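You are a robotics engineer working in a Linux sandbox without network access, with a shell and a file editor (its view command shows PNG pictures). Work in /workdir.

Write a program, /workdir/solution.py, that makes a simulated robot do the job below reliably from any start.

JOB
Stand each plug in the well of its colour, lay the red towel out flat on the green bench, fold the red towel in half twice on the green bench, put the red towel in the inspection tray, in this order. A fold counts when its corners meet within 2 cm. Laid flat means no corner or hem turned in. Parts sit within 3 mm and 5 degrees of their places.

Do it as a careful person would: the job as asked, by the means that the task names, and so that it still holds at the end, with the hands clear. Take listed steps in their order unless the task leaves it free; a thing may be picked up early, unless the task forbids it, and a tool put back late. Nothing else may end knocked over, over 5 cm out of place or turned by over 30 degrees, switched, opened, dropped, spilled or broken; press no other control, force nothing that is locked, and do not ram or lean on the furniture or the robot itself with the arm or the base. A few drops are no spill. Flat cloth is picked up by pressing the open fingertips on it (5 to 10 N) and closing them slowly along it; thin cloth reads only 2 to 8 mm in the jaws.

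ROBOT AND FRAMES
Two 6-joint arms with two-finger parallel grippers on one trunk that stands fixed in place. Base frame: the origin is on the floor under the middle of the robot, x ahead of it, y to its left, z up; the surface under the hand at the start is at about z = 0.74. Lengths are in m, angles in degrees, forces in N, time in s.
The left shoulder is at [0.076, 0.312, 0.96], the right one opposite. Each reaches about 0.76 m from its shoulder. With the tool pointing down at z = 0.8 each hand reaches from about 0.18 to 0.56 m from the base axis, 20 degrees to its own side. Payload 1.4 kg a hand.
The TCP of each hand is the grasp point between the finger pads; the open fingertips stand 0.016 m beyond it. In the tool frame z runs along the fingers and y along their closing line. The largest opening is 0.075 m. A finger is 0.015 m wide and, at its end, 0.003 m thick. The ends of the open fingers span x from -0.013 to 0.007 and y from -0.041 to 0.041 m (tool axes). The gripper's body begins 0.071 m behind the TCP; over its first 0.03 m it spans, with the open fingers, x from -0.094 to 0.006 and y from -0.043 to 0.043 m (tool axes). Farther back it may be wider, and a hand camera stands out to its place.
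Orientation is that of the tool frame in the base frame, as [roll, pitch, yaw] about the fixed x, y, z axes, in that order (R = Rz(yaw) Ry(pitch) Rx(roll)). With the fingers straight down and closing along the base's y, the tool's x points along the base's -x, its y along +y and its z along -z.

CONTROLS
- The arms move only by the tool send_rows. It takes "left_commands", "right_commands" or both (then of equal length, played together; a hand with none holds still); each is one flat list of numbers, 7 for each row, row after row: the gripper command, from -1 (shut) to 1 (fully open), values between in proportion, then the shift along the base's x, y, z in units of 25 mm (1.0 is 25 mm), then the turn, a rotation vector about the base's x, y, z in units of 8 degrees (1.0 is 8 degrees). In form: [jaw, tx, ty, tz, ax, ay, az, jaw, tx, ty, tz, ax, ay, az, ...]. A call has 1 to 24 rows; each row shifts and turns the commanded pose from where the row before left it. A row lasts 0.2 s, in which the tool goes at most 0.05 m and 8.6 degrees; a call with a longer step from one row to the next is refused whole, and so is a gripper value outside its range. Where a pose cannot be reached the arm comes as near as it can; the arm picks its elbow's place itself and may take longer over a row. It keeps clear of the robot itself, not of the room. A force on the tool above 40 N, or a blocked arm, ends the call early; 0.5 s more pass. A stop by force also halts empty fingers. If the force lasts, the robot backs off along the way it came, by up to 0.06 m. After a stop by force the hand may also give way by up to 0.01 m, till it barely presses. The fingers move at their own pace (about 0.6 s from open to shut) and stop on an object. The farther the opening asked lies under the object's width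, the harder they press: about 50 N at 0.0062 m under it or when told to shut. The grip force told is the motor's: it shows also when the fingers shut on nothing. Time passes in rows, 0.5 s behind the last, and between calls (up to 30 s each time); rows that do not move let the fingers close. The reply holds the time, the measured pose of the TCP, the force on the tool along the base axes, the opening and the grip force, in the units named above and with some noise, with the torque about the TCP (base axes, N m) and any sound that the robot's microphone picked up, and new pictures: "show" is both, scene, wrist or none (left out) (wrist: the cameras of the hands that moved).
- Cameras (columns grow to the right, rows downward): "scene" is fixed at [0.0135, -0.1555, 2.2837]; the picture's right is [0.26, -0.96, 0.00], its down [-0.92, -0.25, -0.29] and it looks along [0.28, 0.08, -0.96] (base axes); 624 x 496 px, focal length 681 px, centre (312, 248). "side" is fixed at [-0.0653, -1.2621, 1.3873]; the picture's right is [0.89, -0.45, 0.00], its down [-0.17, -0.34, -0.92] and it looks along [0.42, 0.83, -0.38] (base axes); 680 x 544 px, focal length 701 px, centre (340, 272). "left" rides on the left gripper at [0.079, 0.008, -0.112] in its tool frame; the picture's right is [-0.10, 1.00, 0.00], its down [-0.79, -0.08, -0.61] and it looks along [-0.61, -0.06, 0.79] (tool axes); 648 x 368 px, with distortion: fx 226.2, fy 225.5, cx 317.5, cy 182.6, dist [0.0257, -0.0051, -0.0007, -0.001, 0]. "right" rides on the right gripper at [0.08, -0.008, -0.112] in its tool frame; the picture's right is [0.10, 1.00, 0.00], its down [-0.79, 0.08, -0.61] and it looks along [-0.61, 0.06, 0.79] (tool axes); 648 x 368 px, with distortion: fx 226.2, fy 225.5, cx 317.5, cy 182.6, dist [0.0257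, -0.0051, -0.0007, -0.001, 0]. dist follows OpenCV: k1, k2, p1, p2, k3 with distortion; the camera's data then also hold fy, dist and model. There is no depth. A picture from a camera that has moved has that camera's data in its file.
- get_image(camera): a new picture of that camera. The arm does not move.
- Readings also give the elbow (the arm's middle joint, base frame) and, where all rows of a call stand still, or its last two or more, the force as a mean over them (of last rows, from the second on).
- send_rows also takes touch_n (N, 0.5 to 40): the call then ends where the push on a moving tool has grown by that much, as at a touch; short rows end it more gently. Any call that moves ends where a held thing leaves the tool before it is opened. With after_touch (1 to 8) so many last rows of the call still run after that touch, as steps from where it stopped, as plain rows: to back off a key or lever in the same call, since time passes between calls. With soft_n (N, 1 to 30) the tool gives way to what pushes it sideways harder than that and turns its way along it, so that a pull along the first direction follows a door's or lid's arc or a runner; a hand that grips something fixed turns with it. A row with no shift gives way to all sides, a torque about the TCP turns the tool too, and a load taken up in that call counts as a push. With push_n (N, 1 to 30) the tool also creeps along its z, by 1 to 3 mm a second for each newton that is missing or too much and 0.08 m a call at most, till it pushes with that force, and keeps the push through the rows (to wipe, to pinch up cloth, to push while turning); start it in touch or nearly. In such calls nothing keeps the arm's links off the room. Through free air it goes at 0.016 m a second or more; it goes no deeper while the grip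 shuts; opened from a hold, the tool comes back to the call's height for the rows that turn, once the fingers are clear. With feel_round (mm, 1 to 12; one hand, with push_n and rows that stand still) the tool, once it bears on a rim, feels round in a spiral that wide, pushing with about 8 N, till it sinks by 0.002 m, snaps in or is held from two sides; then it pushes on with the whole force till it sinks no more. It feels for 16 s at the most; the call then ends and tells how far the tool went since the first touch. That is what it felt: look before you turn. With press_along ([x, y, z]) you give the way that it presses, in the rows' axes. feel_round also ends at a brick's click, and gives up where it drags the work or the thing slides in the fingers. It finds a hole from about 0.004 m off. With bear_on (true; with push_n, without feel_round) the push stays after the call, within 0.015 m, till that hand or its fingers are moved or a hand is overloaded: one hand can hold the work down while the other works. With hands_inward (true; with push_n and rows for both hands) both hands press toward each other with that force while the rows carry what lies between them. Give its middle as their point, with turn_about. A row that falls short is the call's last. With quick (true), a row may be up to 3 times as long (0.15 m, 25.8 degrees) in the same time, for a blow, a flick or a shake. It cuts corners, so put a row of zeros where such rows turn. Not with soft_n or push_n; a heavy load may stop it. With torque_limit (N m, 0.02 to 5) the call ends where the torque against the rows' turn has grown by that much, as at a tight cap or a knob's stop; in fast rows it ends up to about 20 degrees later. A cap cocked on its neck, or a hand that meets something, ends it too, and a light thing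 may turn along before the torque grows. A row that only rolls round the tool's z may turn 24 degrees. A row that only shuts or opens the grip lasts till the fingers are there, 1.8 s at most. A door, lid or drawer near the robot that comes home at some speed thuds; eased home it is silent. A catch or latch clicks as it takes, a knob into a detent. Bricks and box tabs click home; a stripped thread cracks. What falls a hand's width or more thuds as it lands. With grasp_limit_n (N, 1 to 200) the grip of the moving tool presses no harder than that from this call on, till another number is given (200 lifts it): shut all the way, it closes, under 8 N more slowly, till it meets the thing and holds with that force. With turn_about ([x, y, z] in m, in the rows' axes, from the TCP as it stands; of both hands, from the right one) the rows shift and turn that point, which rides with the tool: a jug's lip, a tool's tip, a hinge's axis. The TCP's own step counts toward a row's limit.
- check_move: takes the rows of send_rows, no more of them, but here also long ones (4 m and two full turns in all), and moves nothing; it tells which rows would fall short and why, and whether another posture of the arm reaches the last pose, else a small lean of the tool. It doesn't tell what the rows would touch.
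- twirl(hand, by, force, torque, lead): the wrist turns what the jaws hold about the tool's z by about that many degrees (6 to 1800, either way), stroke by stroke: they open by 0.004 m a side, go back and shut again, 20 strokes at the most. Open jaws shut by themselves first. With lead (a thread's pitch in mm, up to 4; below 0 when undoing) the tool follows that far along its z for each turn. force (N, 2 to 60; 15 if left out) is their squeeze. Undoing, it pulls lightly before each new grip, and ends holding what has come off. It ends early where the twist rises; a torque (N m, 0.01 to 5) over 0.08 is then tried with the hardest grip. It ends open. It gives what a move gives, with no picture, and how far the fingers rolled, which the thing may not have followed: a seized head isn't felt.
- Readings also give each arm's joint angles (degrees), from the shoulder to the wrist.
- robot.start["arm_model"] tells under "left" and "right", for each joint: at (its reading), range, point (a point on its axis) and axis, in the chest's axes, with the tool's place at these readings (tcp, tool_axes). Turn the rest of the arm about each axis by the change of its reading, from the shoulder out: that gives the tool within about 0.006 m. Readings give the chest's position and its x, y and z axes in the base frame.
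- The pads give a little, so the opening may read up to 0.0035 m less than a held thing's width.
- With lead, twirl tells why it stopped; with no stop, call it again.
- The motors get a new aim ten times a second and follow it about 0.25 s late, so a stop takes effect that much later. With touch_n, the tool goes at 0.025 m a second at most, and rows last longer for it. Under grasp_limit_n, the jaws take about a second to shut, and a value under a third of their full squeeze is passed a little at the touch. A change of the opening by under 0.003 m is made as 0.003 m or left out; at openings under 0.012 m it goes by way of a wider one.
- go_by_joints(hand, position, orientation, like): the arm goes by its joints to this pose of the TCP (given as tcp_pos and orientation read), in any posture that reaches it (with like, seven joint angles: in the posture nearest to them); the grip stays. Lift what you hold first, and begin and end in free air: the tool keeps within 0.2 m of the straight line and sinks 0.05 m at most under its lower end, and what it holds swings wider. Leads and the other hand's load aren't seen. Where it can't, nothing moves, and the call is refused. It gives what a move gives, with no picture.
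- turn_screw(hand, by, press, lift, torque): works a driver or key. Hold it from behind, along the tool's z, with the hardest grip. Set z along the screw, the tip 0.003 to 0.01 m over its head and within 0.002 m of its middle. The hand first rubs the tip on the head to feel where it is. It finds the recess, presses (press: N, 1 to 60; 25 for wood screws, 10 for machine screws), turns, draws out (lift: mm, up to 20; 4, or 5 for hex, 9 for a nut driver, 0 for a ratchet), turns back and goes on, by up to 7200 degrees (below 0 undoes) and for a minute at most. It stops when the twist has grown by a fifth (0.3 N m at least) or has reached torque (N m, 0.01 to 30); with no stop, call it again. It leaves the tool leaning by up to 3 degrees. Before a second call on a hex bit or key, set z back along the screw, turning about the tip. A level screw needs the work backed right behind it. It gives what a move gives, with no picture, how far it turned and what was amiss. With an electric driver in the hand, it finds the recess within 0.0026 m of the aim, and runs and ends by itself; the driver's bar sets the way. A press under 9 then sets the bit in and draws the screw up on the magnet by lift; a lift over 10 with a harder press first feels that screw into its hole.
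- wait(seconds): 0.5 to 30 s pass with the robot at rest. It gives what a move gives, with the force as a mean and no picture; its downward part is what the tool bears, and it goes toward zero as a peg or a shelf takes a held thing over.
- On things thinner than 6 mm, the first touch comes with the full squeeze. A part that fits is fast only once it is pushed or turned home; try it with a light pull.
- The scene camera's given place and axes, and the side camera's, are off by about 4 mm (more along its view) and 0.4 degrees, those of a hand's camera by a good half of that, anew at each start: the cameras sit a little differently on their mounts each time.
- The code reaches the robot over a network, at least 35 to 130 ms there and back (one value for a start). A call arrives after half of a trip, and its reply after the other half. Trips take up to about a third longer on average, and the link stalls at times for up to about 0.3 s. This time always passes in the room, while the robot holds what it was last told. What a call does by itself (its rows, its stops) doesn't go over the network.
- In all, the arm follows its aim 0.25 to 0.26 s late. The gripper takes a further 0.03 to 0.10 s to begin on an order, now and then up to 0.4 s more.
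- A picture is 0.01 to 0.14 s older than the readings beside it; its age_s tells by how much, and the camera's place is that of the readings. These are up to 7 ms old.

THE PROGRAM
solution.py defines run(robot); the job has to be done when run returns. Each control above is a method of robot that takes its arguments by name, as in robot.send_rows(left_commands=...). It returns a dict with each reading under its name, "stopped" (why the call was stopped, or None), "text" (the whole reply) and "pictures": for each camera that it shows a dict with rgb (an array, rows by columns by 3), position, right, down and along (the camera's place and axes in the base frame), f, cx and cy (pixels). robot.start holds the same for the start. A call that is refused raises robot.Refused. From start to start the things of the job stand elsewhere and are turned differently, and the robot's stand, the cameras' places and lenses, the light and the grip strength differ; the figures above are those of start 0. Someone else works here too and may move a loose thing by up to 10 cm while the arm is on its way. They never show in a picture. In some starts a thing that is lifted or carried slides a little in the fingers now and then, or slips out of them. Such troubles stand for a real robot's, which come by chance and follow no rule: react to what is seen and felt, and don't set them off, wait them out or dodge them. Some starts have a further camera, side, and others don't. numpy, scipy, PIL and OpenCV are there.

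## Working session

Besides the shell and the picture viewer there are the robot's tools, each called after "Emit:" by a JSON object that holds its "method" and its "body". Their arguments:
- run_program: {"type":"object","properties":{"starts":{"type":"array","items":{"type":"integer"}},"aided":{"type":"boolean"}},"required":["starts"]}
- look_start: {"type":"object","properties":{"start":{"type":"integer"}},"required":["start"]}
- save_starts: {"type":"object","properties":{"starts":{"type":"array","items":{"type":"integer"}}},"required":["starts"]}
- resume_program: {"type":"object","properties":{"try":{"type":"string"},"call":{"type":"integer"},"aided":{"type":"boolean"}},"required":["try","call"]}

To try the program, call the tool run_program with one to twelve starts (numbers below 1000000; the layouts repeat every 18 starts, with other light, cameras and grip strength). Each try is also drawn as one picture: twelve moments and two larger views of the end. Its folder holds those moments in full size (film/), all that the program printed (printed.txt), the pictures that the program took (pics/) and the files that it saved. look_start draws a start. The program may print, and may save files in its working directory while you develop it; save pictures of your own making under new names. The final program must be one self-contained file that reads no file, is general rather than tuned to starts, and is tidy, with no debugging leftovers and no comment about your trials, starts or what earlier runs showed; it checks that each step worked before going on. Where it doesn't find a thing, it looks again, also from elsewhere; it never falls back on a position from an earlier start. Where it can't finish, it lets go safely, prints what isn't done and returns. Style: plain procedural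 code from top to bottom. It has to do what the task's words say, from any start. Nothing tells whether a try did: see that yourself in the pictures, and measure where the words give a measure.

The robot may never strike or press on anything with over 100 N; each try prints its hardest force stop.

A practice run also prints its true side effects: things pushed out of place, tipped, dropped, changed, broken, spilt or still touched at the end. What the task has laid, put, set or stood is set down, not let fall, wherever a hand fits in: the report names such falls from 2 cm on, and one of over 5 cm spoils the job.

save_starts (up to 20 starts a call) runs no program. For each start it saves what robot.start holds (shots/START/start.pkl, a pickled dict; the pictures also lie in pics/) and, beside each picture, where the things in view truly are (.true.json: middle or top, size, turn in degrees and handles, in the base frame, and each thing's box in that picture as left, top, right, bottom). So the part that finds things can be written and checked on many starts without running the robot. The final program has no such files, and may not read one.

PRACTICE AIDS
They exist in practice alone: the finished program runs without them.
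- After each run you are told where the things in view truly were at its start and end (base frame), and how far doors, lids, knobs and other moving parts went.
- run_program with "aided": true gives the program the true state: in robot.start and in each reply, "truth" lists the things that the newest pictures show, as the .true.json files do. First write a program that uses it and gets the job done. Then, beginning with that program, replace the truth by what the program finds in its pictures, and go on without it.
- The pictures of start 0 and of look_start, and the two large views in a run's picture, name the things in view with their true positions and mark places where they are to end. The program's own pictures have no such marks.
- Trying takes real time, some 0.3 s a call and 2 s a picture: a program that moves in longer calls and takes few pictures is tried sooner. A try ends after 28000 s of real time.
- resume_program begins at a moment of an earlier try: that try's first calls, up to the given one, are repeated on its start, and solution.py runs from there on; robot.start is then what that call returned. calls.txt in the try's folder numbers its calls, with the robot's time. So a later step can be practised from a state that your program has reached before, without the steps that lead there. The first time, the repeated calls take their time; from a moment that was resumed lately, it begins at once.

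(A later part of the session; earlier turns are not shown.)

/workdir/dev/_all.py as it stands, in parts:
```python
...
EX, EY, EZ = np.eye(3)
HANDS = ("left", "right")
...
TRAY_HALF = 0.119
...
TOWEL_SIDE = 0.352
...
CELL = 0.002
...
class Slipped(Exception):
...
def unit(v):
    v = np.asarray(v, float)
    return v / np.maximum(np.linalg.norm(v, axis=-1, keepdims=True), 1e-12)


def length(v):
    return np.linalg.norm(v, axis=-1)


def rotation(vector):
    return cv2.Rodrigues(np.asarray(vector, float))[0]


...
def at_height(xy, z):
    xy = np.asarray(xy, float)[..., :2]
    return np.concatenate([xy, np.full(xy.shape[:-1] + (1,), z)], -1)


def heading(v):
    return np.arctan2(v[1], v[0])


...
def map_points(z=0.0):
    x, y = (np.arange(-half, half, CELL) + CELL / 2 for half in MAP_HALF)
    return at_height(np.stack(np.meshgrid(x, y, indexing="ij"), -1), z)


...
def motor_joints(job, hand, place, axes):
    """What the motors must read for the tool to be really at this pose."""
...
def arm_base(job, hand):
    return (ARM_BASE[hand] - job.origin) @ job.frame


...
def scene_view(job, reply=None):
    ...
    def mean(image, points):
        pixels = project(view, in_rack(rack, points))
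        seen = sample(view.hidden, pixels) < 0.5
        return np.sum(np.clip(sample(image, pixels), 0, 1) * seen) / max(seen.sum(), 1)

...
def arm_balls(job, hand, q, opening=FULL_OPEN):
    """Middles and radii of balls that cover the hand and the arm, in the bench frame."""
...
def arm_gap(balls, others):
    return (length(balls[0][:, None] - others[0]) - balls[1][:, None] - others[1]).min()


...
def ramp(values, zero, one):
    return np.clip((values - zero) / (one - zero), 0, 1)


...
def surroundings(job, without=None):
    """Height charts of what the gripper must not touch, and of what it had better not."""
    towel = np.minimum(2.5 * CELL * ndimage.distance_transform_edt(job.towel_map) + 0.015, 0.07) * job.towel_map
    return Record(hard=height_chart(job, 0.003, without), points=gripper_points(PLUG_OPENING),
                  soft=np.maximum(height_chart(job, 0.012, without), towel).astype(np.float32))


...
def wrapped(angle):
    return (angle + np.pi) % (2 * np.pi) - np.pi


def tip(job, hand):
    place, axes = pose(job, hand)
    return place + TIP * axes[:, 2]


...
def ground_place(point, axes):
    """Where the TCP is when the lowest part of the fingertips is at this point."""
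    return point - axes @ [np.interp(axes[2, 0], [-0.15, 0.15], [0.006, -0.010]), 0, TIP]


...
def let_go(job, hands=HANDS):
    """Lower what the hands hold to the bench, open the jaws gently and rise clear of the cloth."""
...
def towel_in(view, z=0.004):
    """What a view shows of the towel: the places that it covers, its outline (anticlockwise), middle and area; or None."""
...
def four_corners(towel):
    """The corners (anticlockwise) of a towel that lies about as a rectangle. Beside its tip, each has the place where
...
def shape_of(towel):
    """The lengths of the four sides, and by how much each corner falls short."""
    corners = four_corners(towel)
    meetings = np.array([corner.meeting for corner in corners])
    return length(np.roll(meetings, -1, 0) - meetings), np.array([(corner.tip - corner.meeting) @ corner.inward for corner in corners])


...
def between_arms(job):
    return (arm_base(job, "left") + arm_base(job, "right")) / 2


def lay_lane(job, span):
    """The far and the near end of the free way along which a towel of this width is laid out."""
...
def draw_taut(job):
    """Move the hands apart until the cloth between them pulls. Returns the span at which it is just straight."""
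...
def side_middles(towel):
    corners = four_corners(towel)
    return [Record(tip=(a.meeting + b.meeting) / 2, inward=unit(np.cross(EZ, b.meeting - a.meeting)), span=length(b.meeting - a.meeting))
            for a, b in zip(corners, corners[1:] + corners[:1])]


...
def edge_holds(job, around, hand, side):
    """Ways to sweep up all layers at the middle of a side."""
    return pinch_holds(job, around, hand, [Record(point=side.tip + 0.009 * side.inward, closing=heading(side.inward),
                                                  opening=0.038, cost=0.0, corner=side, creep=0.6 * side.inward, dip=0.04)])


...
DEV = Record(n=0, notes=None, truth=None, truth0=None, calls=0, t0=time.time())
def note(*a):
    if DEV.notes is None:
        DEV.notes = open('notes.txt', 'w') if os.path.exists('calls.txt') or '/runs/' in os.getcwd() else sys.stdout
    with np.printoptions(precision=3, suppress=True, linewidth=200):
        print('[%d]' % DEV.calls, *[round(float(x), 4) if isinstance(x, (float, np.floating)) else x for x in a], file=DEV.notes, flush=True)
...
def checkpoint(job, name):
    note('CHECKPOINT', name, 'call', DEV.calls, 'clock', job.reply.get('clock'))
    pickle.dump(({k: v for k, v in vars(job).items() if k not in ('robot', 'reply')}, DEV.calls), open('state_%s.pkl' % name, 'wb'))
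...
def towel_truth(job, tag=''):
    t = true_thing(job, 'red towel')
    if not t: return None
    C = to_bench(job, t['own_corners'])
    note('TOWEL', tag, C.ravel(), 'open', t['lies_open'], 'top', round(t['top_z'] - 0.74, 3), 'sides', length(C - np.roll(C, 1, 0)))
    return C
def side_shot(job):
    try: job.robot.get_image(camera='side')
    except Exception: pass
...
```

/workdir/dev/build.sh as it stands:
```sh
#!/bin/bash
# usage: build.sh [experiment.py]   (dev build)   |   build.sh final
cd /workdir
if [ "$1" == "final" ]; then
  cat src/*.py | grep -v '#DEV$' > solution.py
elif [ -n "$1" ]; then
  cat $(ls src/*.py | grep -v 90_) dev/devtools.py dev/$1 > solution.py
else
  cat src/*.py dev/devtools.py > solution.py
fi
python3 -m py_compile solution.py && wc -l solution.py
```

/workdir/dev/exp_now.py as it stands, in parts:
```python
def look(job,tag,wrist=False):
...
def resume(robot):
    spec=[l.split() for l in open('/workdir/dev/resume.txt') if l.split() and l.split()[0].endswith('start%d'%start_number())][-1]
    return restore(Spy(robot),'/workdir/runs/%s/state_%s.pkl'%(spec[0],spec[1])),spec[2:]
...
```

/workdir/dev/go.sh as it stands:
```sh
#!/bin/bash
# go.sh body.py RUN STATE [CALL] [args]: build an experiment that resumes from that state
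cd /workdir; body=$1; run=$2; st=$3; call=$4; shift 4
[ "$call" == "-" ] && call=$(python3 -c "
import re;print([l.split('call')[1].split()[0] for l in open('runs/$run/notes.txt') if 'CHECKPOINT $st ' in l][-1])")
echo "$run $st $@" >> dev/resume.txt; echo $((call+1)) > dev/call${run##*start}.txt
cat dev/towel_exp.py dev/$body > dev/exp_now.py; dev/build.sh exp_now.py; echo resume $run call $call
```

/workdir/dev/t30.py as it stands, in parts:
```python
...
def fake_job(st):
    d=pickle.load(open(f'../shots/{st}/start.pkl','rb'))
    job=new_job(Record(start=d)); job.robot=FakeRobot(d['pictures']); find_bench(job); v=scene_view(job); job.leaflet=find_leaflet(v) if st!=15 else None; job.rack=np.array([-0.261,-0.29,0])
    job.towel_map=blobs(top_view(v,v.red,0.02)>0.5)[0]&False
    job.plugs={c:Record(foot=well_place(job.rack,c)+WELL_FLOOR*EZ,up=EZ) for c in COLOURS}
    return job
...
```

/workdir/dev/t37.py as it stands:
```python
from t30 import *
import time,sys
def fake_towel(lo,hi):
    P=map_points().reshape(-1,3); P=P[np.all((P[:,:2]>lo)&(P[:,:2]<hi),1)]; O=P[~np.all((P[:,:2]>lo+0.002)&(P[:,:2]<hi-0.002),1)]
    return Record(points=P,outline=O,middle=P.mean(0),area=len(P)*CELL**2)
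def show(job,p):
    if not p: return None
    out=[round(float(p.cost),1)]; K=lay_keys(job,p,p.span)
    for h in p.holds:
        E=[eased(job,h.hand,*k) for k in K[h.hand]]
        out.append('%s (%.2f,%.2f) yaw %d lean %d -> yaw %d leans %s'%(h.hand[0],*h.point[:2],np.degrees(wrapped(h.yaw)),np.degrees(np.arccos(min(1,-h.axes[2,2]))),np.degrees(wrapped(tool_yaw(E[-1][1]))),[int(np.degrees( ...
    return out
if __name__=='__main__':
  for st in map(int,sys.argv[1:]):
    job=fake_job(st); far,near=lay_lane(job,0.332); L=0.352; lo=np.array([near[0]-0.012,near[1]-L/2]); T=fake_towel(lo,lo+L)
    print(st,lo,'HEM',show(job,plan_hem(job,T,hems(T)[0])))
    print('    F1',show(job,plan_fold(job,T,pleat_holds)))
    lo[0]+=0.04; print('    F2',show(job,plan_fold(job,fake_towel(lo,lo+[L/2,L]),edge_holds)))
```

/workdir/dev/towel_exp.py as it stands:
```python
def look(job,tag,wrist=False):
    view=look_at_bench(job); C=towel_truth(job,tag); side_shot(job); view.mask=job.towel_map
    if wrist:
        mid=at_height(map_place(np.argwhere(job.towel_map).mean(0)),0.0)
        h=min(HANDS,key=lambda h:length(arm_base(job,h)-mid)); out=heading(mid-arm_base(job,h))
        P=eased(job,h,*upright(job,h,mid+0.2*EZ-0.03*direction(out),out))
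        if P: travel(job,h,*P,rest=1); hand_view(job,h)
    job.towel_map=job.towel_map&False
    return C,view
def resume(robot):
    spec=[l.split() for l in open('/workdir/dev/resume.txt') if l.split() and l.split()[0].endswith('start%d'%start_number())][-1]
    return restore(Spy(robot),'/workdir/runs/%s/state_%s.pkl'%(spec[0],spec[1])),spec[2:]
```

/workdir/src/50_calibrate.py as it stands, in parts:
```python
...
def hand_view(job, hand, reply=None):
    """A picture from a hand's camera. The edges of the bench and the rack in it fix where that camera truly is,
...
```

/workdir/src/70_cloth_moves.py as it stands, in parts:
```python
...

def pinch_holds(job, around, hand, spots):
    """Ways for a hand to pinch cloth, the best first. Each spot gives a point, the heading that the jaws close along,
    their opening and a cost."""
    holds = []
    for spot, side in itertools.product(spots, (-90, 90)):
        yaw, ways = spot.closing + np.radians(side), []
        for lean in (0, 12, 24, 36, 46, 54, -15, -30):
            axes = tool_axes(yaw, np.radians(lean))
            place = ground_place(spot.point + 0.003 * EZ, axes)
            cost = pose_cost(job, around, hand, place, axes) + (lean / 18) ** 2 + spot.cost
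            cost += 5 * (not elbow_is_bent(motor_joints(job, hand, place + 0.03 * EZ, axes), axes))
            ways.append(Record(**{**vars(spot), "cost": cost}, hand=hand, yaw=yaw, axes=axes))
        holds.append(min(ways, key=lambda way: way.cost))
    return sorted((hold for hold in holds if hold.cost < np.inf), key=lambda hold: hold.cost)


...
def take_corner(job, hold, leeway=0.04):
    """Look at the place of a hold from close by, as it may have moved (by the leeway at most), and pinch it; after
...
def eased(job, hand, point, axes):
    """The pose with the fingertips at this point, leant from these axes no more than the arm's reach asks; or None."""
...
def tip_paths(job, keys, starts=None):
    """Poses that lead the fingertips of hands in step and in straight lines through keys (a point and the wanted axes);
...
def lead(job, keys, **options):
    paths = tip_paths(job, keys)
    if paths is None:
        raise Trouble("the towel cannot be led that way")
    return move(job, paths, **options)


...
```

```bash
cd /workdir/dev; cat > t38.py <<'E'
from t37 import *
for st in map(int,sys.argv[1:]):
    job=fake_job(st); far,near=lay_lane(job,0.332); L=0.352; lo=np.array([near[0]+0.028,near[1]-L/2]); T=fake_towel(lo,lo+[L/2,L])
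    around, sides = surroundings(job), side_middles(T)
    print(st,[(s.tip[:2],round(s.span,3)) for s in sides], [arm_base(job,h)[:2] for h in HANDS])
    for i in range(4):
        if sides[i].span<0.28: continue
        for hand in HANDS: print('  side',i,hand,[(round(h.cost,1),round(np.degrees(wrapped(h.yaw))),round(np.degrees(np.arccos(min(1,-h.axes[2,2]))))) for h in edge_holds(job,around,hand,sides[i])])
    for pair in [(sides[i], sides[i - 2]) for i in range(4) if sides[i].span > 0.8 * TOWEL_SIDE]:
        for holds in itertools.product(*(edge_holds(job, around, hand, side) for hand, side in zip(HANDS, pair))):
            B=[arm_balls(job,h.hand,motor_joints(job,h.hand,ground_place(h.point,h.axes),h.axes),0.01) for h in holds]
            print('   gap',[(h.point[:2],round(np.degrees(wrapped(h.yaw)))) for h in holds],round(arm_gap(*B),3))
E
python3 t38.py 14 6 0
```

```text
14 [(array([-0.288,  0.051]), np.float64(0.352)), (array([-0.2  , -0.125]), np.float64(0.176)), (array([-0.112,  0.051]), np.float64(0.352)), (array([-0.2  ,  0.227]), np.float64(0.176))] [array([-0.482,  0.12 ]), array([-0.479, -0.48 ])]
  side 0 left [(np.float64(0.3), -90, 0), (np.float64(0.5), 90, 0)]
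  side 0 right [(np.float64(4.3), 90, 36)]
  side 2 left [(np.float64(0.4), -90, 0), (np.float64(0.5), 90, 0)]
  side 2 right [(np.float64(12.2), 90, 46)]
   gap [(array([-0.279,  0.051]), -90), (array([-0.121,  0.051]), 90)] 0.006
   gap [(array([-0.279,  0.051]), 90), (array([-0.121,  0.051]), 90)] 0.046
   gap [(array([-0.121,  0.051]), -90), (array([-0.279,  0.051]), 90)] 0.042
   gap [(array([-0.121,  0.051]), 90), (array([-0.279,  0.051]), 90)] 0.056
6 [(array([-0.252,  0.077]), np.float64(0.352)), (array([-0.164, -0.099]), np.float64(0.176)), (array([-0.076,  0.077]), np.float64(0.352)), (array([-0.164,  0.253]), np.float64(0.176))] [array([-0.432,  0.376]), array([-0.434, -0.224])]
  side 0 left [(np.float64(0.2), -90, 0)]
  side 0 right [(np.float64(0.2), 90, 0)]
  side 2 left [(np.float64(0.2), -90, 0)]
  side 2 right [(np.float64(0.2), 90, 0)]
   gap [(array([-0.243,  0.077]), -90), (array([-0.085,  0.077]), 90)] -0.012
   gap [(array([-0.085,  0.077]), -90), (array([-0.243,  0.077]), 90)] -0.011
0 [(array([-0.288,  0.051]), np.float64(0.352)), (array([-0.2  , -0.125]), np.float64(0.176)), (array([-0.112,  0.051]), np.float64(0.352)), (array([-0.2  ,  0.227]), np.float64(0.176))] [array([-0.481,  0.33 ]), array([-0.484, -0.27 ])]
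  side 0 left [(np.float64(0.2), -90, 0)]
  side 0 right [(np.float64(0.2), 90, 0)]
  side 2 left [(np.float64(0.3), -90, 0)]
  side 2 right [(np.float64(0.9), 90, 12)]
   gap [(array([-0.279,  0.051]), -90), (array([-0.121,  0.051]), 90)] 0.0
   gap [(array([-0.121,  0.051]), -90), (array([-0.279,  0.051]), 90)] -0.013
```

```bash
cd /workdir; cat > src/76_fold.py <<'E'


# ---------------------------------------------------------------- folding the towel

def side_middles(towel):
    corners = four_corners(towel)
    return [Record(tip=(a.meeting + b.meeting) / 2, inward=unit(np.cross(EZ, b.meeting - a.meeting)), span=length(b.meeting - a.meeting))
            for a, b in zip(corners, corners[1:] + corners[:1])]


def side_holds(job, around, hand, side, all_layers):
    """Ways to pinch the middle of a side: a pleat of the top layer, or all layers, swept up from the bench."""
    if all_layers:
        spot = Record(point=side.tip + 0.009 * side.inward, closing=heading(side.inward), opening=0.038, creep=0.6 * side.inward, dip=0.04)
    else:
        spot = Record(point=side.tip + 0.012 * side.inward, closing=heading(side.inward) + np.pi / 2, opening=0.032, creep=np.zeros(3), dip=0.0)
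    return [hold for leans in ((0, 12, -15), (24, -30), (36,), (46, 54))
            for hold in pinch_holds(job, around, hand, [Record(**vars(spot), cost=0.0, corner=side)], leans)]


def fold_keys(plan, span):
    """Keys that lift the towel at two holds, so that it hangs in half, and draw it along the bench as it comes down."""
    left, right = (hold.point for hold in plan.holds)
    across, depth, total = np.cross(EZ, plan.way), TOWEL_SIDE / 2, 0.26
    across = across * np.sign(across @ (left - right))
    turned = rotation(EZ * wrapped(heading(across) - heading(left - right)))
    stops = ((0.0, depth + 0.03), (0.0, depth + 0.008), (0.05, depth - 0.022), (total - 0.04, 0.04), (total, 0.02), (total, 0.006))
    return {hold.hand: [(at_height(hold.point, 0.04), hold.axes), (at_height(hold.point, depth + 0.03), hold.axes)]
            + [(at_height(plan.end + (gone - total) * plan.way + side * span * across, z), turned @ hold.axes) for gone, z in stops]
            for hold, side in zip(plan.holds, (0.5, -0.5))}


def plan_fold(job, towel, all_layers, way, ends):
    """The best plan to fold the towel by the middles of two long sides, drawing it that way to one of the ends; or None."""
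    around, sides, plans = surroundings(job), side_middles(towel), []
    for pair in ((sides[i], sides[i - 2]) for i in range(4)):
        if pair[0].span > 0.8 * TOWEL_SIDE and abs(pair[0].inward @ way) < 0.7:
            for holds in itertools.product(*(side_holds(job, around, hand, side, all_layers) for hand, side in zip(HANDS, pair))):
                starts = {hold.hand: (ground_place(hold.point, hold.axes), hold.axes) for hold in holds}
                gap = arm_gap(*(arm_balls(job, hand, motor_joints(job, hand, *starts[hand]), 0.04) for hand in HANDS))
                cost = sum(hold.cost for hold in holds) + 3 * ramp(gap, 0.04, 0.008)
                plans += [Record(cost=cost + rank, holds=holds, starts=starts, way=way, end=end) for rank, end in enumerate(ends) if gap > 0.008]
    return next((plan for plan in sorted(plans, key=lambda plan: plan.cost)[:40]
                 if tip_paths(job, fold_keys(plan, length(plan.holds[0].point - plan.holds[1].point)), plan.starts)), None)


def plan_first_fold(job, towel):
    near = lay_lane(job, TOWEL_SIDE)[1]
    return plan_fold(job, towel, False, -EX, [near + ahead * EX for ahead in (0.03, 0.01, 0.05)])


def plan_second_fold(job, towel):
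    side = max(job.rack[1] + TRAY_HALF + 0.06, between_arms(job)[1] - 0.15)
    return plan_fold(job, towel, True, -EY, [np.array([towel.middle[0], side + more, 0.0]) for more in (0.0, 0.03, 0.06, 0.09)])


def fold(job, plan):
    if all(take_corner(job, hold, 0.015) for hold in plan.holds):
        span = length(plan.holds[0].point - plan.holds[1].point)
        lead(job, {hand: keys[:2] for hand, keys in fold_keys(plan, span).items()}, speed=0.10, rest=1)
        side_shot(job); towel_truth(job, "lifted")  #DEV
        keys = fold_keys(plan, draw_taut(job))
        lead(job, {hand: keys[hand][2:3] for hand in HANDS}, speed=0.08, rest=5)
        side_shot(job); towel_truth(job, "hanging")  #DEV
        lead(job, {hand: keys[hand][3:] for hand in HANDS}, speed=0.08, rest=1)
        side_shot(job); towel_truth(job, "laid")  #DEV
E
python3 - <<'E'
import re
p='/workdir/src/70_cloth_moves.py'; s=open(p).read()
s=s.replace("def pinch_holds(job, around, hand, spots):","def pinch_holds(job, around, hand, spots, leans=(0, 12, 24, 36, 46, 54, -15, -30)):").replace("for lean in (0, 12, 24, 36, 46, 54, -15, -30):","for lean in leans:")
open(p,'w').write(s)
E
cat > dev/t37.py <<'E'
from t30 import *
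import time,sys
def fake_towel(lo,hi):
    P=map_points().reshape(-1,3); P=P[np.all((P[:,:2]>lo)&(P[:,:2]<hi),1)]; O=P[~np.all((P[:,:2]>lo+0.002)&(P[:,:2]<hi-0.002),1)]
    return Record(points=P,outline=O,middle=P.mean(0),area=len(P)*CELL**2)
def show(job,p):
    if not p: return None
    out=[round(float(p.cost),1),p.end[:2]]; K=fold_keys(p,length(p.holds[0].point-p.holds[1].point))
    for h in p.holds:
        E=[eased(job,h.hand,*k) for k in K[h.hand]]
        out.append('%s (%.2f,%.2f) yaw %d leans %s'%(h.hand[0],*h.point[:2],np.degrees(wrapped(h.yaw)),[int(np.degrees(np.arccos(min(1,-e[1][2,2])))) for e in E[::2]+E[-1:]]))
    return out
if __name__=='__main__':
  for st in map(int,sys.argv[1:]):
    job=fake_job(st); far,near=lay_lane(job,0.332); L=0.352; lo=np.array([near[0]-0.012,near[1]-L/2]); T=fake_towel(lo,lo+L); t=time.time()
    p=plan_first_fold(job,T); print(st,'F1',show(job,p),round(time.time()-t,1)); t=time.time()
    lo=p.end[:2]-[0.005,L/2]; print('    F2',show(job,plan_second_fold(job,fake_towel(lo,lo+[L/2,L]))),round(time.time()-t,1))
E
cd dev; python3 t37.py 0 1 2 3 4 6 7 8 9 11 12 13 14 16 17
```

```text
0 F1 [0.7, array([-0.285,  0.06 ]), 'l (-0.15,0.21) yaw -90 leans [0, 11, 0, 0, 0]', 'r (-0.15,-0.11) yaw 90 leans [0, 15, 4, 0, 0]'] 0.4
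    F2 [6.4, array([-0.202, -0.111]), 'l (-0.28,0.06) yaw -90 leans [24, 24, 24, 24, 24]', 'r (-0.12,0.06) yaw 90 leans [24, 37, 26, 24, 24]'] 0.6
1 F1 [0.7, array([-0.285,  0.06 ]), 'l (-0.15,0.21) yaw -90 leans [0, 11, 0, 0, 0]', 'r (-0.15,-0.11) yaw 90 leans [0, 15, 0, 0, 0]'] 0.4
    F2 [6.0, array([-0.202, -0.111]), 'l (-0.12,0.06) yaw -90 leans [24, 24, 24, 27, 27]', 'r (-0.28,0.06) yaw 90 leans [24, 24, 24, 24, 24]'] 0.5
2 F1 [0.7, array([-0.285,  0.128]), 'l (-0.15,0.29) yaw -90 leans [0, 15, 0, 0, 0]', 'r (-0.15,-0.04) yaw 90 leans [0, 15, 0, 0, 0]'] 0.4
    F2 [6.2, array([-0.202, -0.022]), 'l (-0.12,0.13) yaw -90 leans [24, 24, 24, 30, 30]', 'r (-0.28,0.13) yaw 89 leans [24, 24, 24, 24, 24]'] 0.5
3 F1 [0.7, array([-0.285,  0.06 ]), 'l (-0.15,0.21) yaw -90 leans [0, 11, 0, 0, 0]', 'r (-0.15,-0.11) yaw 90 leans [0, 20, 4, 0, 0]'] 0.4
    F2 [6.5, array([-0.202, -0.111]), 'l (-0.28,0.06) yaw -90 leans [24, 24, 24, 24, 24]', 'r (-0.12,0.06) yaw 90 leans [24, 37, 26, 24, 24]'] 0.6
4 F1 [0.7, array([-0.285,  0.185]), 'l (-0.15,0.35) yaw -90 leans [0, 24, 7, 0, 0]', 'r (-0.15,0.02) yaw 90 leans [0, 24, 7, 0, 0]'] 0.4
    F2 [7.7, array([-0.202,  0.035]), 'l (-0.12,0.18) yaw -90 leans [24, 24, 24, 37, 37]', 'r (-0.28,0.18) yaw 90 leans [36, 36, 36, 36, 36]'] 0.5
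6 F1 [0.6, array([-0.25 ,  0.076]), 'l (-0.12,0.24) yaw -89 leans [0, 11, 0, 0, 0]', 'r (-0.12,-0.09) yaw 90 leans [0, 11, 0, 0, 0]'] 0.4
    F2 [6.2, array([-0.168, -0.074]), 'l (-0.25,0.08) yaw -90 leans [24, 24, 24, 24, 24]', 'r (-0.09,0.08) yaw 90 leans [24, 34, 24, 24, 24]'] 0.6
7 F1 [1.3, array([-0.285,  0.06 ]), 'l (-0.15,0.21) yaw 90 leans [0, 20, 4, 0, 0]', 'r (-0.15,-0.11) yaw 90 leans [11, 39, 28, 11, 11]'] 0.4
    F2 [5.2, array([-0.202, -0.051]), 'l (-0.12,0.06) yaw 90 leans [0, 0, 0, 7, 7]', 'r (-0.28,0.06) yaw 90 leans [24, 58, 42, 24, 24]'] 0.5
8 F1 [0.7, array([-0.285,  0.085]), 'l (-0.15,0.25) yaw -90 leans [0, 24, 12, 0, 0]', 'r (-0.15,-0.08) yaw 90 leans [0, 24, 11, 0, 0]'] 0.4
    F2 [7.7, array([-0.202, -0.065]), 'l (-0.28,0.08) yaw -90 leans [36, 36, 36, 36, 36]', 'r (-0.12,0.08) yaw 90 leans [24, 40, 33, 24, 24]'] 0.5
9 F1 [0.7, array([-0.285,  0.06 ]), 'l (-0.15,0.21) yaw -90 leans [0, 19, 4, 0, 0]', 'r (-0.15,-0.11) yaw 90 leans [0, 27, 15, 0, 0]'] 0.4
    F2 [6.1, array([-0.202, -0.111]), 'l (-0.12,0.06) yaw -90 leans [24, 24, 24, 30, 30]', 'r (-0.28,0.06) yaw 90 leans [24, 31, 24, 24, 24]'] 0.6
11 F1 [0.7, array([-0.285,  0.06 ]), 'l (-0.15,0.21) yaw -90 leans [0, 19, 7, 0, 0]', 'r (-0.15,-0.11) yaw 90 leans [0, 24, 11, 0, 0]'] 0.4
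    F2 [6.9, array([-0.202, -0.111]), 'l (-0.12,0.06) yaw -90 leans [11, 14, 14, 33, 33]', 'r (-0.28,0.06) yaw 90 leans [36, 36, 36, 36, 36]'] 0.5
12 F1 [0.7, array([-0.285,  0.08 ]), 'l (-0.15,0.24) yaw -90 leans [0, 24, 8, 0, 0]', 'r (-0.15,-0.08) yaw 90 leans [0, 24, 7, 0, 0]'] 0.4
    F2 [7.7, array([-0.202, -0.07 ]), 'l (-0.12,0.08) yaw -90 leans [24, 24, 24, 37, 37]', 'r (-0.28,0.08) yaw 90 leans [36, 36, 36, 36, 36]'] 0.5
13 F1 [0.7, array([-0.285,  0.06 ]), 'l (-0.15,0.21) yaw -90 leans [0, 11, 0, 0, 0]', 'r (-0.15,-0.11) yaw 90 leans [0, 15, 0, 0, 0]'] 0.4
    F2 [6.0, array([-0.202, -0.111]), 'l (-0.12,0.06) yaw -90 leans [24, 24, 24, 27, 27]', 'r (-0.28,0.06) yaw 90 leans [24, 24, 24, 24, 24]'] 0.5
14 F1 [1.2, array([-0.285,  0.06 ]), 'l (-0.15,0.21) yaw 90 leans [0, 12, 0, 0, 0]', 'r (-0.15,-0.11) yaw 90 leans [11, 36, 29, 11, 11]'] 0.4
    F2 [4.8, array([-0.202, -0.111]), 'l (-0.12,0.06) yaw 90 leans [0, 0, 0, 15, 15]', 'r (-0.28,0.06) yaw 90 leans [36, 55, 43, 36, 36]'] 0.5
16 F1 [0.7, array([-0.285,  0.088]), 'l (-0.15,0.25) yaw -90 leans [0, 24, 11, 0, 0]', 'r (-0.15,-0.08) yaw 90 leans [0, 24, 11, 0, 0]'] 0.4
    F2 [7.7, array([-0.202, -0.062]), 'l (-0.12,0.09) yaw -90 leans [24, 24, 24, 37, 37]', 'r (-0.28,0.09) yaw 90 leans [36, 36, 36, 36, 36]'] 0.5
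17 F1 [0.7, array([-0.285,  0.127]), 'l (-0.15,0.29) yaw -90 leans [0, 32, 19, 0, 0]', 'r (-0.15,-0.04) yaw 90 leans [0, 32, 20, 0, 0]'] 0.5
    F2 [8.5, array([-0.202, -0.023]), 'l (-0.28,0.13) yaw -90 leans [24, 24, 24, 24, 24]', 'r (-0.12,0.13) yaw 90 leans [36, 51, 44, 36, 36]'] 0.4
```

```bash
cd /workdir; cat > dev/t8_body.py <<'E'
def report(job,tag,wrist=False):
    C,view=look(job,tag,wrist); T=towel_in(view); s,g=shape_of(T)
    note('SHAPE',tag,round(T.area/TOWEL_SIDE**2,3),s*1000,g*1000,'meet',np.array([c.meeting[:2] for c in four_corners(T)]).ravel(),'pair gaps',np.array([length(a-b) for a,b in itertools.combinations(C,2)])*1000)
    checkpoint(job,tag); return T
def tell(p): note('FOLD',p.cost,p.end,[(h.hand,h.point,round(np.degrees(wrapped(h.yaw))),round(np.degrees(np.arccos(min(1,-h.axes[2,2]))))) for h in p.holds])
def run(robot):
    job,args=resume(robot)
    T=report(job,'begin')
    for a in args:
        try:
            if a=='f1': p=plan_first_fold(job,T); tell(p); fold(job,p)
            if a=='f2': p=plan_second_fold(job,T); tell(p); fold(job,p)
        except (Slipped,Trouble) as e: note('SLIPPED',repr(e))
        let_go(job); T=report(job,a,True)
E
dev/go.sh t8_body.py 021_start14 s1 366 f1 f2; dev/go.sh t8_body.py 022_start6 s2 490 f1 f2; cat dev/tl.sh dev/last.sh dev/tw.py dev/ends.py
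```

```text
2129 solution.py
resume 021_start14 call 366
2129 solution.py
resume 022_start6 call 490
#!/bin/bash
# compact towel log of runs matching a prefix
cd /workdir; for r in $(ls runs | grep "^$1"); do echo -n "$r: "; python3 - runs/$r/notes.txt <<'P'
import sys,re
L=open(sys.argv[1]).read().split('\n'); k=[i for i,l in enumerate(L) if 'CHECKPOINT plugs' in l]; L=L[k[0] if k else 0:]
o=[]
for l in L:
    if 'CHECKPOINT' in l: o.append('<%s@%s>'%(l.split()[2],l.split()[4]))
    elif ' TOWEL ' in l and ('look' in l or ' end ' in l or 'laid' in l): o.append(l.split()[2][:4]+'='+re.search(r'open (\S+)',l).group(1))
    elif 'pinched' in l: o.append('p%s%.1f'%(l.split()[2][0],1000*float(re.search(r' w (\S+)',l).group(1))))
    elif 'taut' in l: o.append('taut%.3f'%float(l.split()[3]))
    elif 'DRAG' in l: o.append('DRAG')
    elif 'BY HEM' in l: o.append('HEM')
    elif 'SLIPPED' in l or 'STOP' in l and 'changed by as much' not in l or 'moved None' in l: o.append(l[l.index(']')+1:][:40])
print(' '.join(o))
P
done
#!/bin/bash
# notes of the newest runs (n back), without view lines
cd /workdir; for r in $(ls runs | tail -${1:-1}); do echo == $r; grep -v "\] view\|  tip \|STOP.*changed by as much" runs/$r/notes.txt | cut -c1-${2:-200}; done
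# tw.py RUN [cams] [cols] [size] [first] [last]: crops round the red towel
import cv2,glob,sys,numpy as np,os
a=sys.argv[1:]+[None]*6
r=a[0] if '_' in a[0] else sorted(os.listdir('/workdir/runs'))[-int(a[0])]; pat=a[1] or 'side,scene,left,right'; cols=int(a[2] or 6); S=int(a[3] or 250)
fs=sorted((f for p in pat.split(',') for f in glob.glob(f'/workdir/runs/{r}/pics/*{p}.png') if '/000_' not in f),key=lambda f:int(os.path.basename(f).split('_')[0]))
fs=fs[int(a[4] or 0):int(a[5]) if a[5] else None]; ims=[]
for f in fs:
    i=cv2.imread(f); g=i.astype(np.float32); red=(g[...,2]-g[...,1]-np.abs(g[...,1]-g[...,0]))/(g.sum(2)+30)>0.13
    n,l,st,_=cv2.connectedComponentsWithStats(cv2.morphologyEx(red.astype(np.uint8),cv2.MORPH_CLOSE,np.ones((9,9))))
    if n>1:
        x,y,w,h,_=st[1+np.argmax(st[1:,4])]; s=max(w,h,150)*1.25; c=(x+w/2,y+h/2)
    else: s=max(i.shape[:2]); c=(i.shape[1]/2,i.shape[0]/2)
    k=S/s; o=cv2.warpAffine(cv2.GaussianBlur(i,(0,0),max(0.01,0.35/k if k<1 else 0.01)),np.array([[k,0,S/2-k*c[0]],[0,k,S/2-k*c[1]]]),(S,S),flags=cv2.INTER_CUBIC)
    cv2.putText(o,os.path.basename(f)[:-4],(2,12),0,0.45,(255,0,255),1); ims.append(o)
cols=min(cols,len(ims)); out=np.zeros((-(-len(ims)//cols)*S,cols*S,3),np.uint8)
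for k,i in enumerate(ims): out[k//cols*S:(k//cols+1)*S,k%cols*S:(k%cols+1)*S]=i
cv2.imwrite('/workdir/dev/a.png',out); print(len(ims))
# ends.py PREFIX [cam] [n]: last n crops of a camera in each run
import sys,os,subprocess,cv2,numpy as np
cam=sys.argv[2] if len(sys.argv)>2 else 'scene'; n=int(sys.argv[3]) if len(sys.argv)>3 else 1; S=int(sys.argv[4]) if len(sys.argv)>4 else 280; ims=[]
for r in sorted(os.listdir('/workdir/runs')):
    if r.startswith(sys.argv[1]):
        subprocess.run(['python3','/workdir/dev/tw.py',r,cam,str(n),str(S),str(-n)],capture_output=True); i=cv2.imread('/workdir/dev/a.png'); cv2.putText(i,r[4:],(2,S-6),0,0.5,(0,255,255),1)
        ims+= [i[:,k*S:(k+1)*S] for k in range(i.shape[1]//S)]
cols=max(n,1500//S//n*n); out=np.zeros((-(-len(ims)//cols)*S,cols*S,3),np.uint8)
for k,i in enumerate(ims): out[k//cols*S:(k//cols+1)*S,k%cols*S:(k%cols+1)*S]=i
cv2.imwrite('/workdir/dev/a.png',out)
```

Emit:
{"method": "resume_program", "body": {"try": "021_start14", "call": 366, "aided": true}}

```text
start 14: the program ran to its end; ended at 748 s after 85 calls; force stops 0; side effects: none; picture: runs/024_start14/film.png
truly, at the start (base frame, m): white setting plug middle [0.573, 0.45, 0.768], turned -61.0 degrees; yellow setting plug middle [0.393, 0.391, 0.768], turned 35.0 degrees; orange setting plug middle [0.748, 0.447, 0.768], turned -49.0 degrees; green setting plug middle [0.485, 0.511, 0.768], turned 53.0 degrees; blue setting plug middle [0.414, 0.507, 0.768], turned -133.0 degrees; black setting plug middle [0.387, 0.579, 0.768], turned -151.0 degrees; red towel middle [0.317, 0.253, 0.76], its own corners [[0.342, 0.247, 0.741], [0.431, 0.2, 0.761], [0.242, 0.265, 0.741], [0.265, 0.336, 0.741]], 23% lying open; green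 bench top [0.548, 0.17, 0.74], turned -90.0 degrees; inspection tray top [0.447, -0.12, 0.744], turned -90.0 degrees; inspection tray middle [0.408, -0.12, 0.752], turned -90.0 degrees
truly, at the end (base frame, m): white setting plug middle [0.294, -0.018, 0.776], turned 73.0 degrees; yellow setting plug middle [0.294, -0.058, 0.776], turned -40.0 degrees; orange setting plug middle [0.294, -0.098, 0.776], turned -147.0 degrees; green setting plug middle [0.294, -0.138, 0.776], turned 130.0 degrees; blue setting plug middle [0.294, -0.178, 0.776], turned 165.0 degrees; black setting plug middle [0.294, -0.218, 0.776], turned 105.0 degrees; red towel middle [0.297, 0.125, 0.749], its own corners [[0.434, 0.135, 0.741], [0.396, 0.223, 0.741], [0.232, 0.253, 0.745], [0.237, 0.153, 0.743]], 34% lying open; green bench top [0.548, 0.17, 0.74], turned -90.0 degrees; inspection tray top [0.447, -0.12, 0.744], turned -90.0 degrees; inspection tray middle [0.408, -0.12, 0.752], turned -90.0 degrees
```

```bash
cd /workdir; dev/last.sh 1 260; python3 dev/tw.py 1 side,scene,left,right 7 220
```

```text
== 024_start14
[368] TOWEL begin [ 0.013 -0.106  0.002 -0.012  0.248  0.001 -0.362  0.206 -0.004 -0.327 -0.123  0.019] open 0.98 top 0.019 sides [0.341 0.355 0.353 0.332]
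[369] SHAPE begin 0.967 [346.26  341.272 351.502 350.911] [ 3.209  5.206  7.933 15.902] meet [ 0.014 -0.102 -0.012  0.244 -0.352  0.214 -0.335 -0.137] pair gaps [354.883 487.858 340.849 352.546 487.022 331.655]
[369] CHECKPOINT begin call 369 clock 609.9
[369] FOLD 1.232 [-0.285  0.059  0.   ] [('left', array([-0.18 ,  0.217,  0.   ]), 95, 0), ('right', array([-0.162, -0.107,  0.   ]), 96, 12)]
[372] corner moved [-0.     0.001  0.   ]
[380] pinched left [-0.179  0.214  0.018] F [0.7, 1.9, 11.8] w 0.002 35.9  [0.465 0.683 4.358] [ 0.617 -0.209  2.304] [ 1.144 -1.987  2.15 ]
[384] corner moved [0.    0.002 0.   ]
[390] pinched right [-0.162 -0.102  0.017] F [-1.9, -2.6, 8.3] w 0.0023 36.4  [-0.399  0.288  0.586] [-0.595 -0.015  0.094] [ 0.097  0.684 -0.149]
[393] TOWEL lifted [-0.171 -0.125  0.053 -0.19   0.229  0.039 -0.191  0.227  0.047 -0.202 -0.102  0.053] open 0.1 top 0.218 sides [0.039 0.355 0.008 0.329]
[396]   taut 2 0.3278 [5.265 4.632]
[398] TOWEL hanging [-0.027 -0.124  0.053 -0.028  0.231  0.044 -0.029  0.225  0.048 -0.062 -0.104  0.055] open 0.1 top 0.22 sides [0.04  0.355 0.007 0.331]
[401] TOWEL laid [-0.137 -0.121  0.011 -0.125  0.236  0.001 -0.148  0.237  0.005 -0.139 -0.117  0.001] open 0.46 top 0.018 sides [0.011 0.357 0.023 0.354]
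[407] TOWEL f1 [-0.135 -0.123  0.013 -0.119  0.231  0.001 -0.142  0.232  0.005 -0.137 -0.118  0.001] open 0.48 top 0.023 sides [0.013 0.355 0.023 0.35 ]
[410] SHAPE f1 0.472 [342.786 169.201 352.28  169.542] [-0.271  8.86   8.007 10.533] meet [-0.283  0.23  -0.296 -0.112 -0.127 -0.122 -0.114  0.23 ] pair gaps [354.565 355.159  13.153  23.367 349.464 350.059]
[410] CHECKPOINT f1 call 410 clock 677.5
[410] FOLD 4.7985 [-0.205 -0.112  0.   ] [('left', array([-0.129,  0.055,  0.   ]), 88, 0), ('right', array([-0.281,  0.059,  0.   ]), 88, 36)]
[413] corner moved [ 0.002 -0.     0.   ]
[420] pinched left [-0.142  0.05   0.019] F [3.0, 2.2, 8.8] w 0.0023 36.4  [-0.923 -0.087  2.24 ] [-0.907 -0.681  1.653] [-15.003  -2.431   2.915]
[425] corner moved [-0.002 -0.001  0.   ]
[433] pinched right [-0.26   0.064  0.016] F [-2.1, -1.4, 8.2] w 0.0023 36.0  [-0.187 -0.733  3.554] [-0.249  1.027 -0.21 ] [22.913 11.094 -0.329]
[436] TOWEL lifted [-0.128  0.015  0.073 -0.145  0.081  0.067 -0.287  0.098  0.007 -0.284  0.021  0.001] open 0.18 top 0.229 sides [0.172 0.068 0.155 0.077]
[437]   taut 0 0.1297 [7.659 5.449]
[439] TOWEL hanging [-0.111  0.099  0.074 -0.146  0.175  0.065 -0.295  0.172  0.006 -0.284  0.084  0.001] open 0.17 top 0.23 sides [0.188 0.084 0.16  0.089]
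[442] TOWEL laid [-0.109 -0.024  0.001 -0.153  0.06   0.001 -0.318  0.08   0.005 -0.308 -0.017  0.002] open 0.34 top 0.045 sides [0.199 0.095 0.166 0.098]
[448] TOWEL f2 [-0.114 -0.035  0.001 -0.152  0.053  0.001 -0.316  0.083  0.005 -0.311 -0.017  0.003] open 0.34 top 0.048 sides [0.198 0.096 0.167 0.1  ]
[451] SHAPE f2 0.329 [239.395 200.135 249.647 220.649] [-6.874 48.489  9.662 55.057] meet [-0.139  0.009 -0.359  0.104 -0.327 -0.093 -0.105 -0.209] pair gaps [ 95.854 233.974 197.831 166.769 173.738 100.145]
[451] CHECKPOINT f2 call 451 clock 748.1
19
```

View /workdir/dev/a.png

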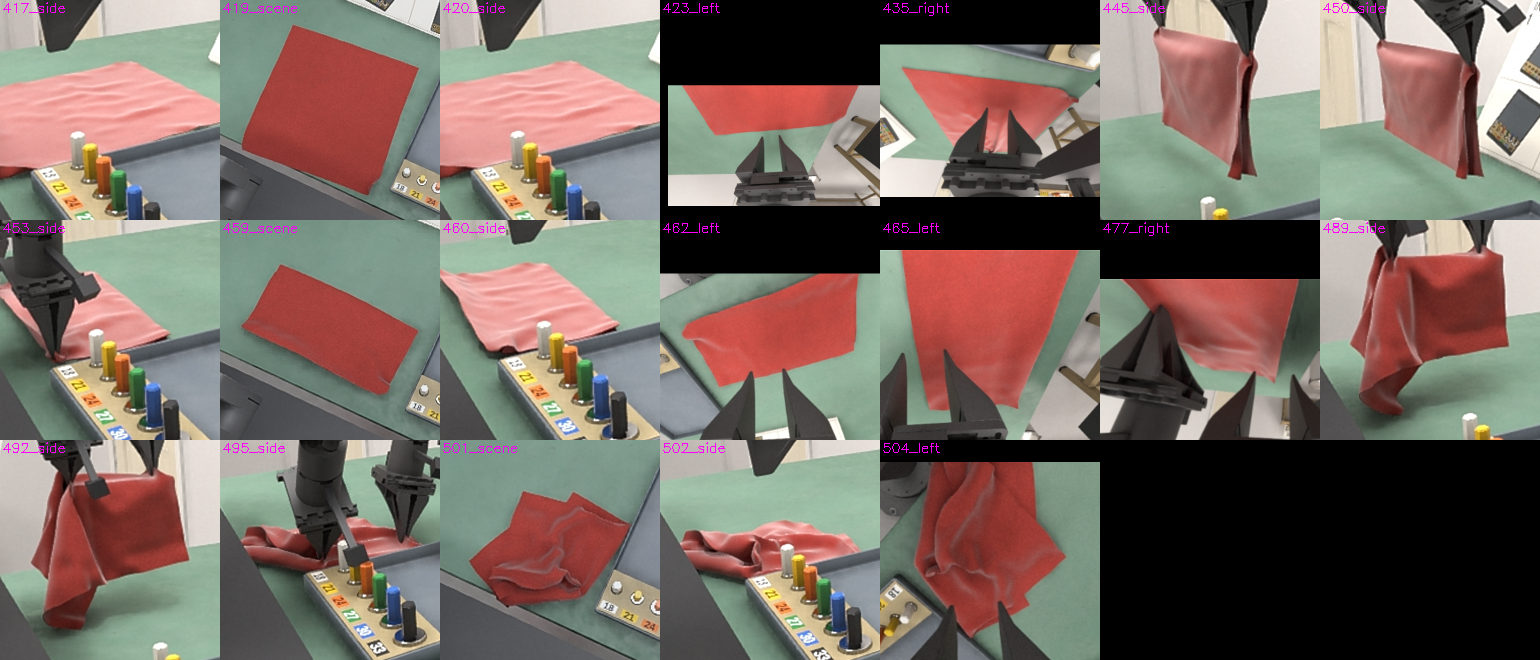

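```bash
cd /workdir; python3 - <<'E'
import cv2,numpy as np
a=cv2.imread('runs/024_start14/pics/462_left.png'); b=cv2.imread('runs/024_start14/pics/465_left.png'); c=cv2.imread('runs/024_start14/pics/459_scene.png')
def enh(i):
    g=i.astype(np.float32).sum(2); d=np.log(g+20); d=cv2.GaussianBlur(d,(0,0),0.8)-cv2.GaussianBlur(d,(0,0),5); return cv2.cvtColor(np.clip(128+1500*d,0,255).astype(np.uint8),cv2.COLOR_GRAY2BGR)
cv2.imwrite('dev/a.png',np.vstack([np.hstack([a,b]),np.hstack([enh(a),enh(b)])]))
E
```

```text
(no output)
```

View /workdir/dev/a.png

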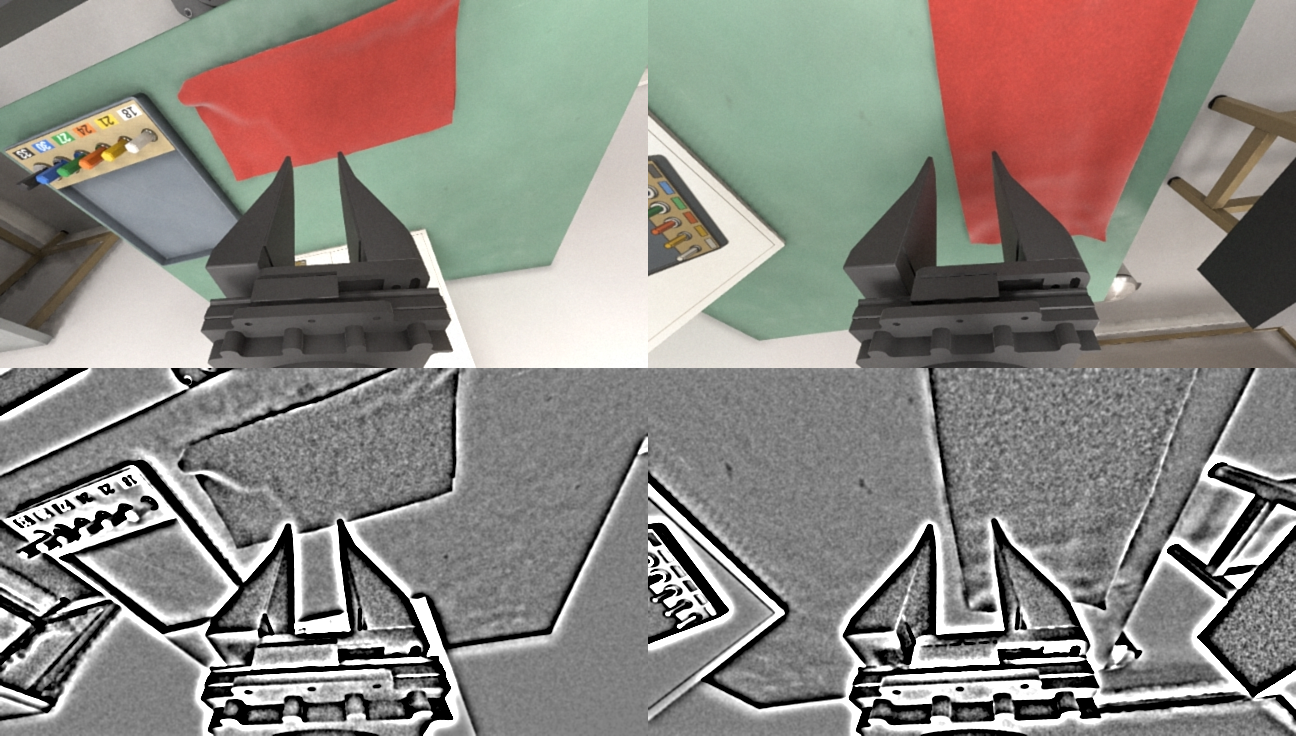

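```bash
cd /workdir; python3 - <<'E'
p='/workdir/src/76_fold.py'; s=open(p).read()
s=s.replace('''def side_holds(job, around, hand, side, all_layers):''','''TUNE = Record(shift=0.006, opening=0.032, deep=0.009, wide=0.038, creep=0.6, dip=0.04, inset=0.012)


def side_holds(job, around, hand, side, all_layers, way):''')
s=s.replace("point=side.tip + 0.009 * side.inward, closing=heading(side.inward), opening=0.038, creep=0.6 * side.inward, dip=0.04)","point=side.tip + TUNE.deep * side.inward - TUNE.shift * way, closing=heading(side.inward), opening=TUNE.wide, creep=TUNE.creep * side.inward, dip=TUNE.dip)")
s=s.replace("point=side.tip + 0.012 * side.inward, closing=heading(side.inward) + np.pi / 2, opening=0.032,","point=side.tip + TUNE.inset * side.inward - TUNE.shift * way, closing=heading(side.inward) + np.pi / 2, opening=TUNE.opening,")
s=s.replace("side_holds(job, around, hand, side, all_layers) for","side_holds(job, around, hand, side, all_layers, way) for")
s=s.replace('''        lead(job, {hand: keys[:2] for hand, keys in fold_keys(plan, span).items()}, speed=0.10, rest=1)
''','''        lead(job, {hand: keys[:1] for hand, keys in fold_keys(plan, span).items()}, speed=0.06, rest=2)  #DEV
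        scene_view(job); towel_truth(job, "raised"); note("  tips", tip(job, "left"), tip(job, "right")); [hand_view(job, hand) for hand in HANDS]  #DEV
        lead(job, {hand: keys[:2] for hand, keys in fold_keys(plan, span).items()}, speed=0.10, rest=1)
''')
open(p,'w').write(s)
p='/workdir/dev/t8_body.py'; s=open(p).read()
s=s.replace("        try:\n","        if '=' in a: setattr(TUNE,a.split('=')[0],float(a.split('=')[1])); continue\n        try:\n")
open(p,'w').write(s)
E
grep -n "def hand_view" -A22 src/50_calibrate.py | cut -c1-180;  grep -n "def drift" -A8 src/*.py | cut -c1-180; dev/go.sh t8_body.py 022_start6 s2 490 opening=0.026 f1 shift=0.006 deep=0.018 wide=0.056 creep=0.8 dip=0.06 f2
```

```text
44:def hand_view(job, hand, reply=None):
45-    """A picture from a hand's camera. The edges of the bench and the rack in it fix where that camera truly is,
46-    and improve the estimate of the arm's errors. view.tool is the true pose of the tool."""
47-    job.reply = reply or with_picture(job, hand)
48-    picture = job.reply["pictures"][hand]
49-    arm, q = job.arms[hand], read_joints(job, hand)
50-    view = add_colours(raw_view(picture))
51-    view.place, view.axes = camera_pose(job, hand, q, arm.errors)
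52-    place, axes = true_pose(job, hand, q)
53-    view.gripper = gripper_mask(view, place, axes, job.reply[hand + "_grip_width"])
54-    view.hidden = (grown(view.gripper, 4) | arm_mask(job, view, other_hand(hand)) | stand_mask(job, view)).astype(np.float32)
55-    edge_sets = [bench_edges()]
56-    if job.rack is not None:
57-        edge_sets += [rack_edges(job.rack)] + [well_edges(job.rack, [c]) for c in COLOURS if c not in job.seated]
58-    slopes = camera_slopes(job, hand, q)
59-    doubt = slopes @ arm.doubt @ slopes.T + np.diag([0.0012] * 3 + [0.004] * 3) ** 2
60-    unsure = np.trace(doubt[3:, 3:]) > 0.025 ** 2
61-    start = rough_turn(view, edge_sets[:2], place) if unsure else None
62-    change, left, view.agreeing = fit_edges(lambda change: nudged(view, change), lambda _: edge_sets, doubt,
63-                                            (12, 7, 4, 2.5) if unsure else (7, 4, 2.5), start)
64-    surprise = change @ np.linalg.solve(doubt, change)
65-    note("view", hand, "agree", view.agreeing, "surprise", round(surprise, 1), change[:3] * 1000, np.degrees(change[3:]))  #DEV
66-    if view.agreeing >= 15 and surprise < 40:
src/62_plug_moves.py:93:def drift(job, hand, view):
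src/62_plug_moves.py-94-    """How far the tool, as its camera finds it, is from where the arm's model has it."""
src/62_plug_moves.py-95-    return view.tool[0] - pose(job, hand)[0]
src/62_plug_moves.py-96-
src/62_plug_moves.py-97-
src/62_plug_moves.py-98-def settle(job, hand, place, axes):
src/62_plug_moves.py-99-    """Take out the last millimetres that friction leaves."""
src/62_plug_moves.py-100-    for _ in range(3):
src/62_plug_moves.py-101-        if length(pose(job, hand)[0] - place) < 0.0008:
2135 solution.py
resume 022_start6 call 490
```

Emit:
{"method": "resume_program", "body": {"try": "022_start6", "call": 490, "aided": true}}

```text
start 6: the program ran to its end; ended at 1008 s after 132 calls; force stops 0; side effects: none; picture: runs/025_start6/film.png
truly, at the start (base frame, m): white setting plug middle [0.675, 0.288, 0.768], turned 141.0 degrees; yellow setting plug middle [0.437, 0.335, 0.768], turned -81.0 degrees; orange setting plug middle [0.41, 0.199, 0.768], turned 144.0 degrees; green setting plug middle [0.507, 0.178, 0.768], turned -54.0 degrees; blue setting plug middle [0.511, 0.254, 0.768], turned 129.0 degrees; black setting plug middle [0.321, 0.242, 0.768], turned -107.0 degrees; red towel middle [0.301, 0.063, 0.758], its own corners [[0.324, 0.057, 0.741], [0.392, -0.026, 0.754], [0.227, 0.094, 0.744], [0.22, 0.181, 0.744]], 23% lying open; green bench top [0.498, -0.08, 0.74], turned -90.0 degrees; inspection tray top [0.397, -0.37, 0.744], turned -90.0 degrees; inspection tray middle [0.358, -0.37, 0.752], turned -90.0 degrees; inspection leaflet middle [0.692, -0.062, 0.873], turned -81.0 degrees
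truly, at the end (base frame, m): white setting plug middle [0.244, -0.268, 0.776], turned 120.0 degrees; yellow setting plug middle [0.244, -0.308, 0.776], turned 119.0 degrees; orange setting plug middle [0.244, -0.348, 0.776], turned 30.0 degrees; green setting plug middle [0.244, -0.388, 0.776], turned 30.0 degrees; blue setting plug middle [0.244, -0.428, 0.776], turned 74.0 degrees; black setting plug middle [0.244, -0.468, 0.776], turned 58.0 degrees; red towel middle [0.318, -0.021, 0.744], its own corners [[0.415, 0.133, 0.744], [0.4, 0.122, 0.749], [0.402, -0.18, 0.741], [0.419, -0.17, 0.741]], 47% lying open; green bench top [0.498, -0.08, 0.74], turned -90.0 degrees; inspection tray top [0.397, -0.37, 0.744], turned -90.0 degrees; inspection tray middle [0.358, -0.37, 0.752], turned -90.0 degrees; inspection leaflet middle [0.692, -0.062, 0.873], turned -81.0 degrees
```

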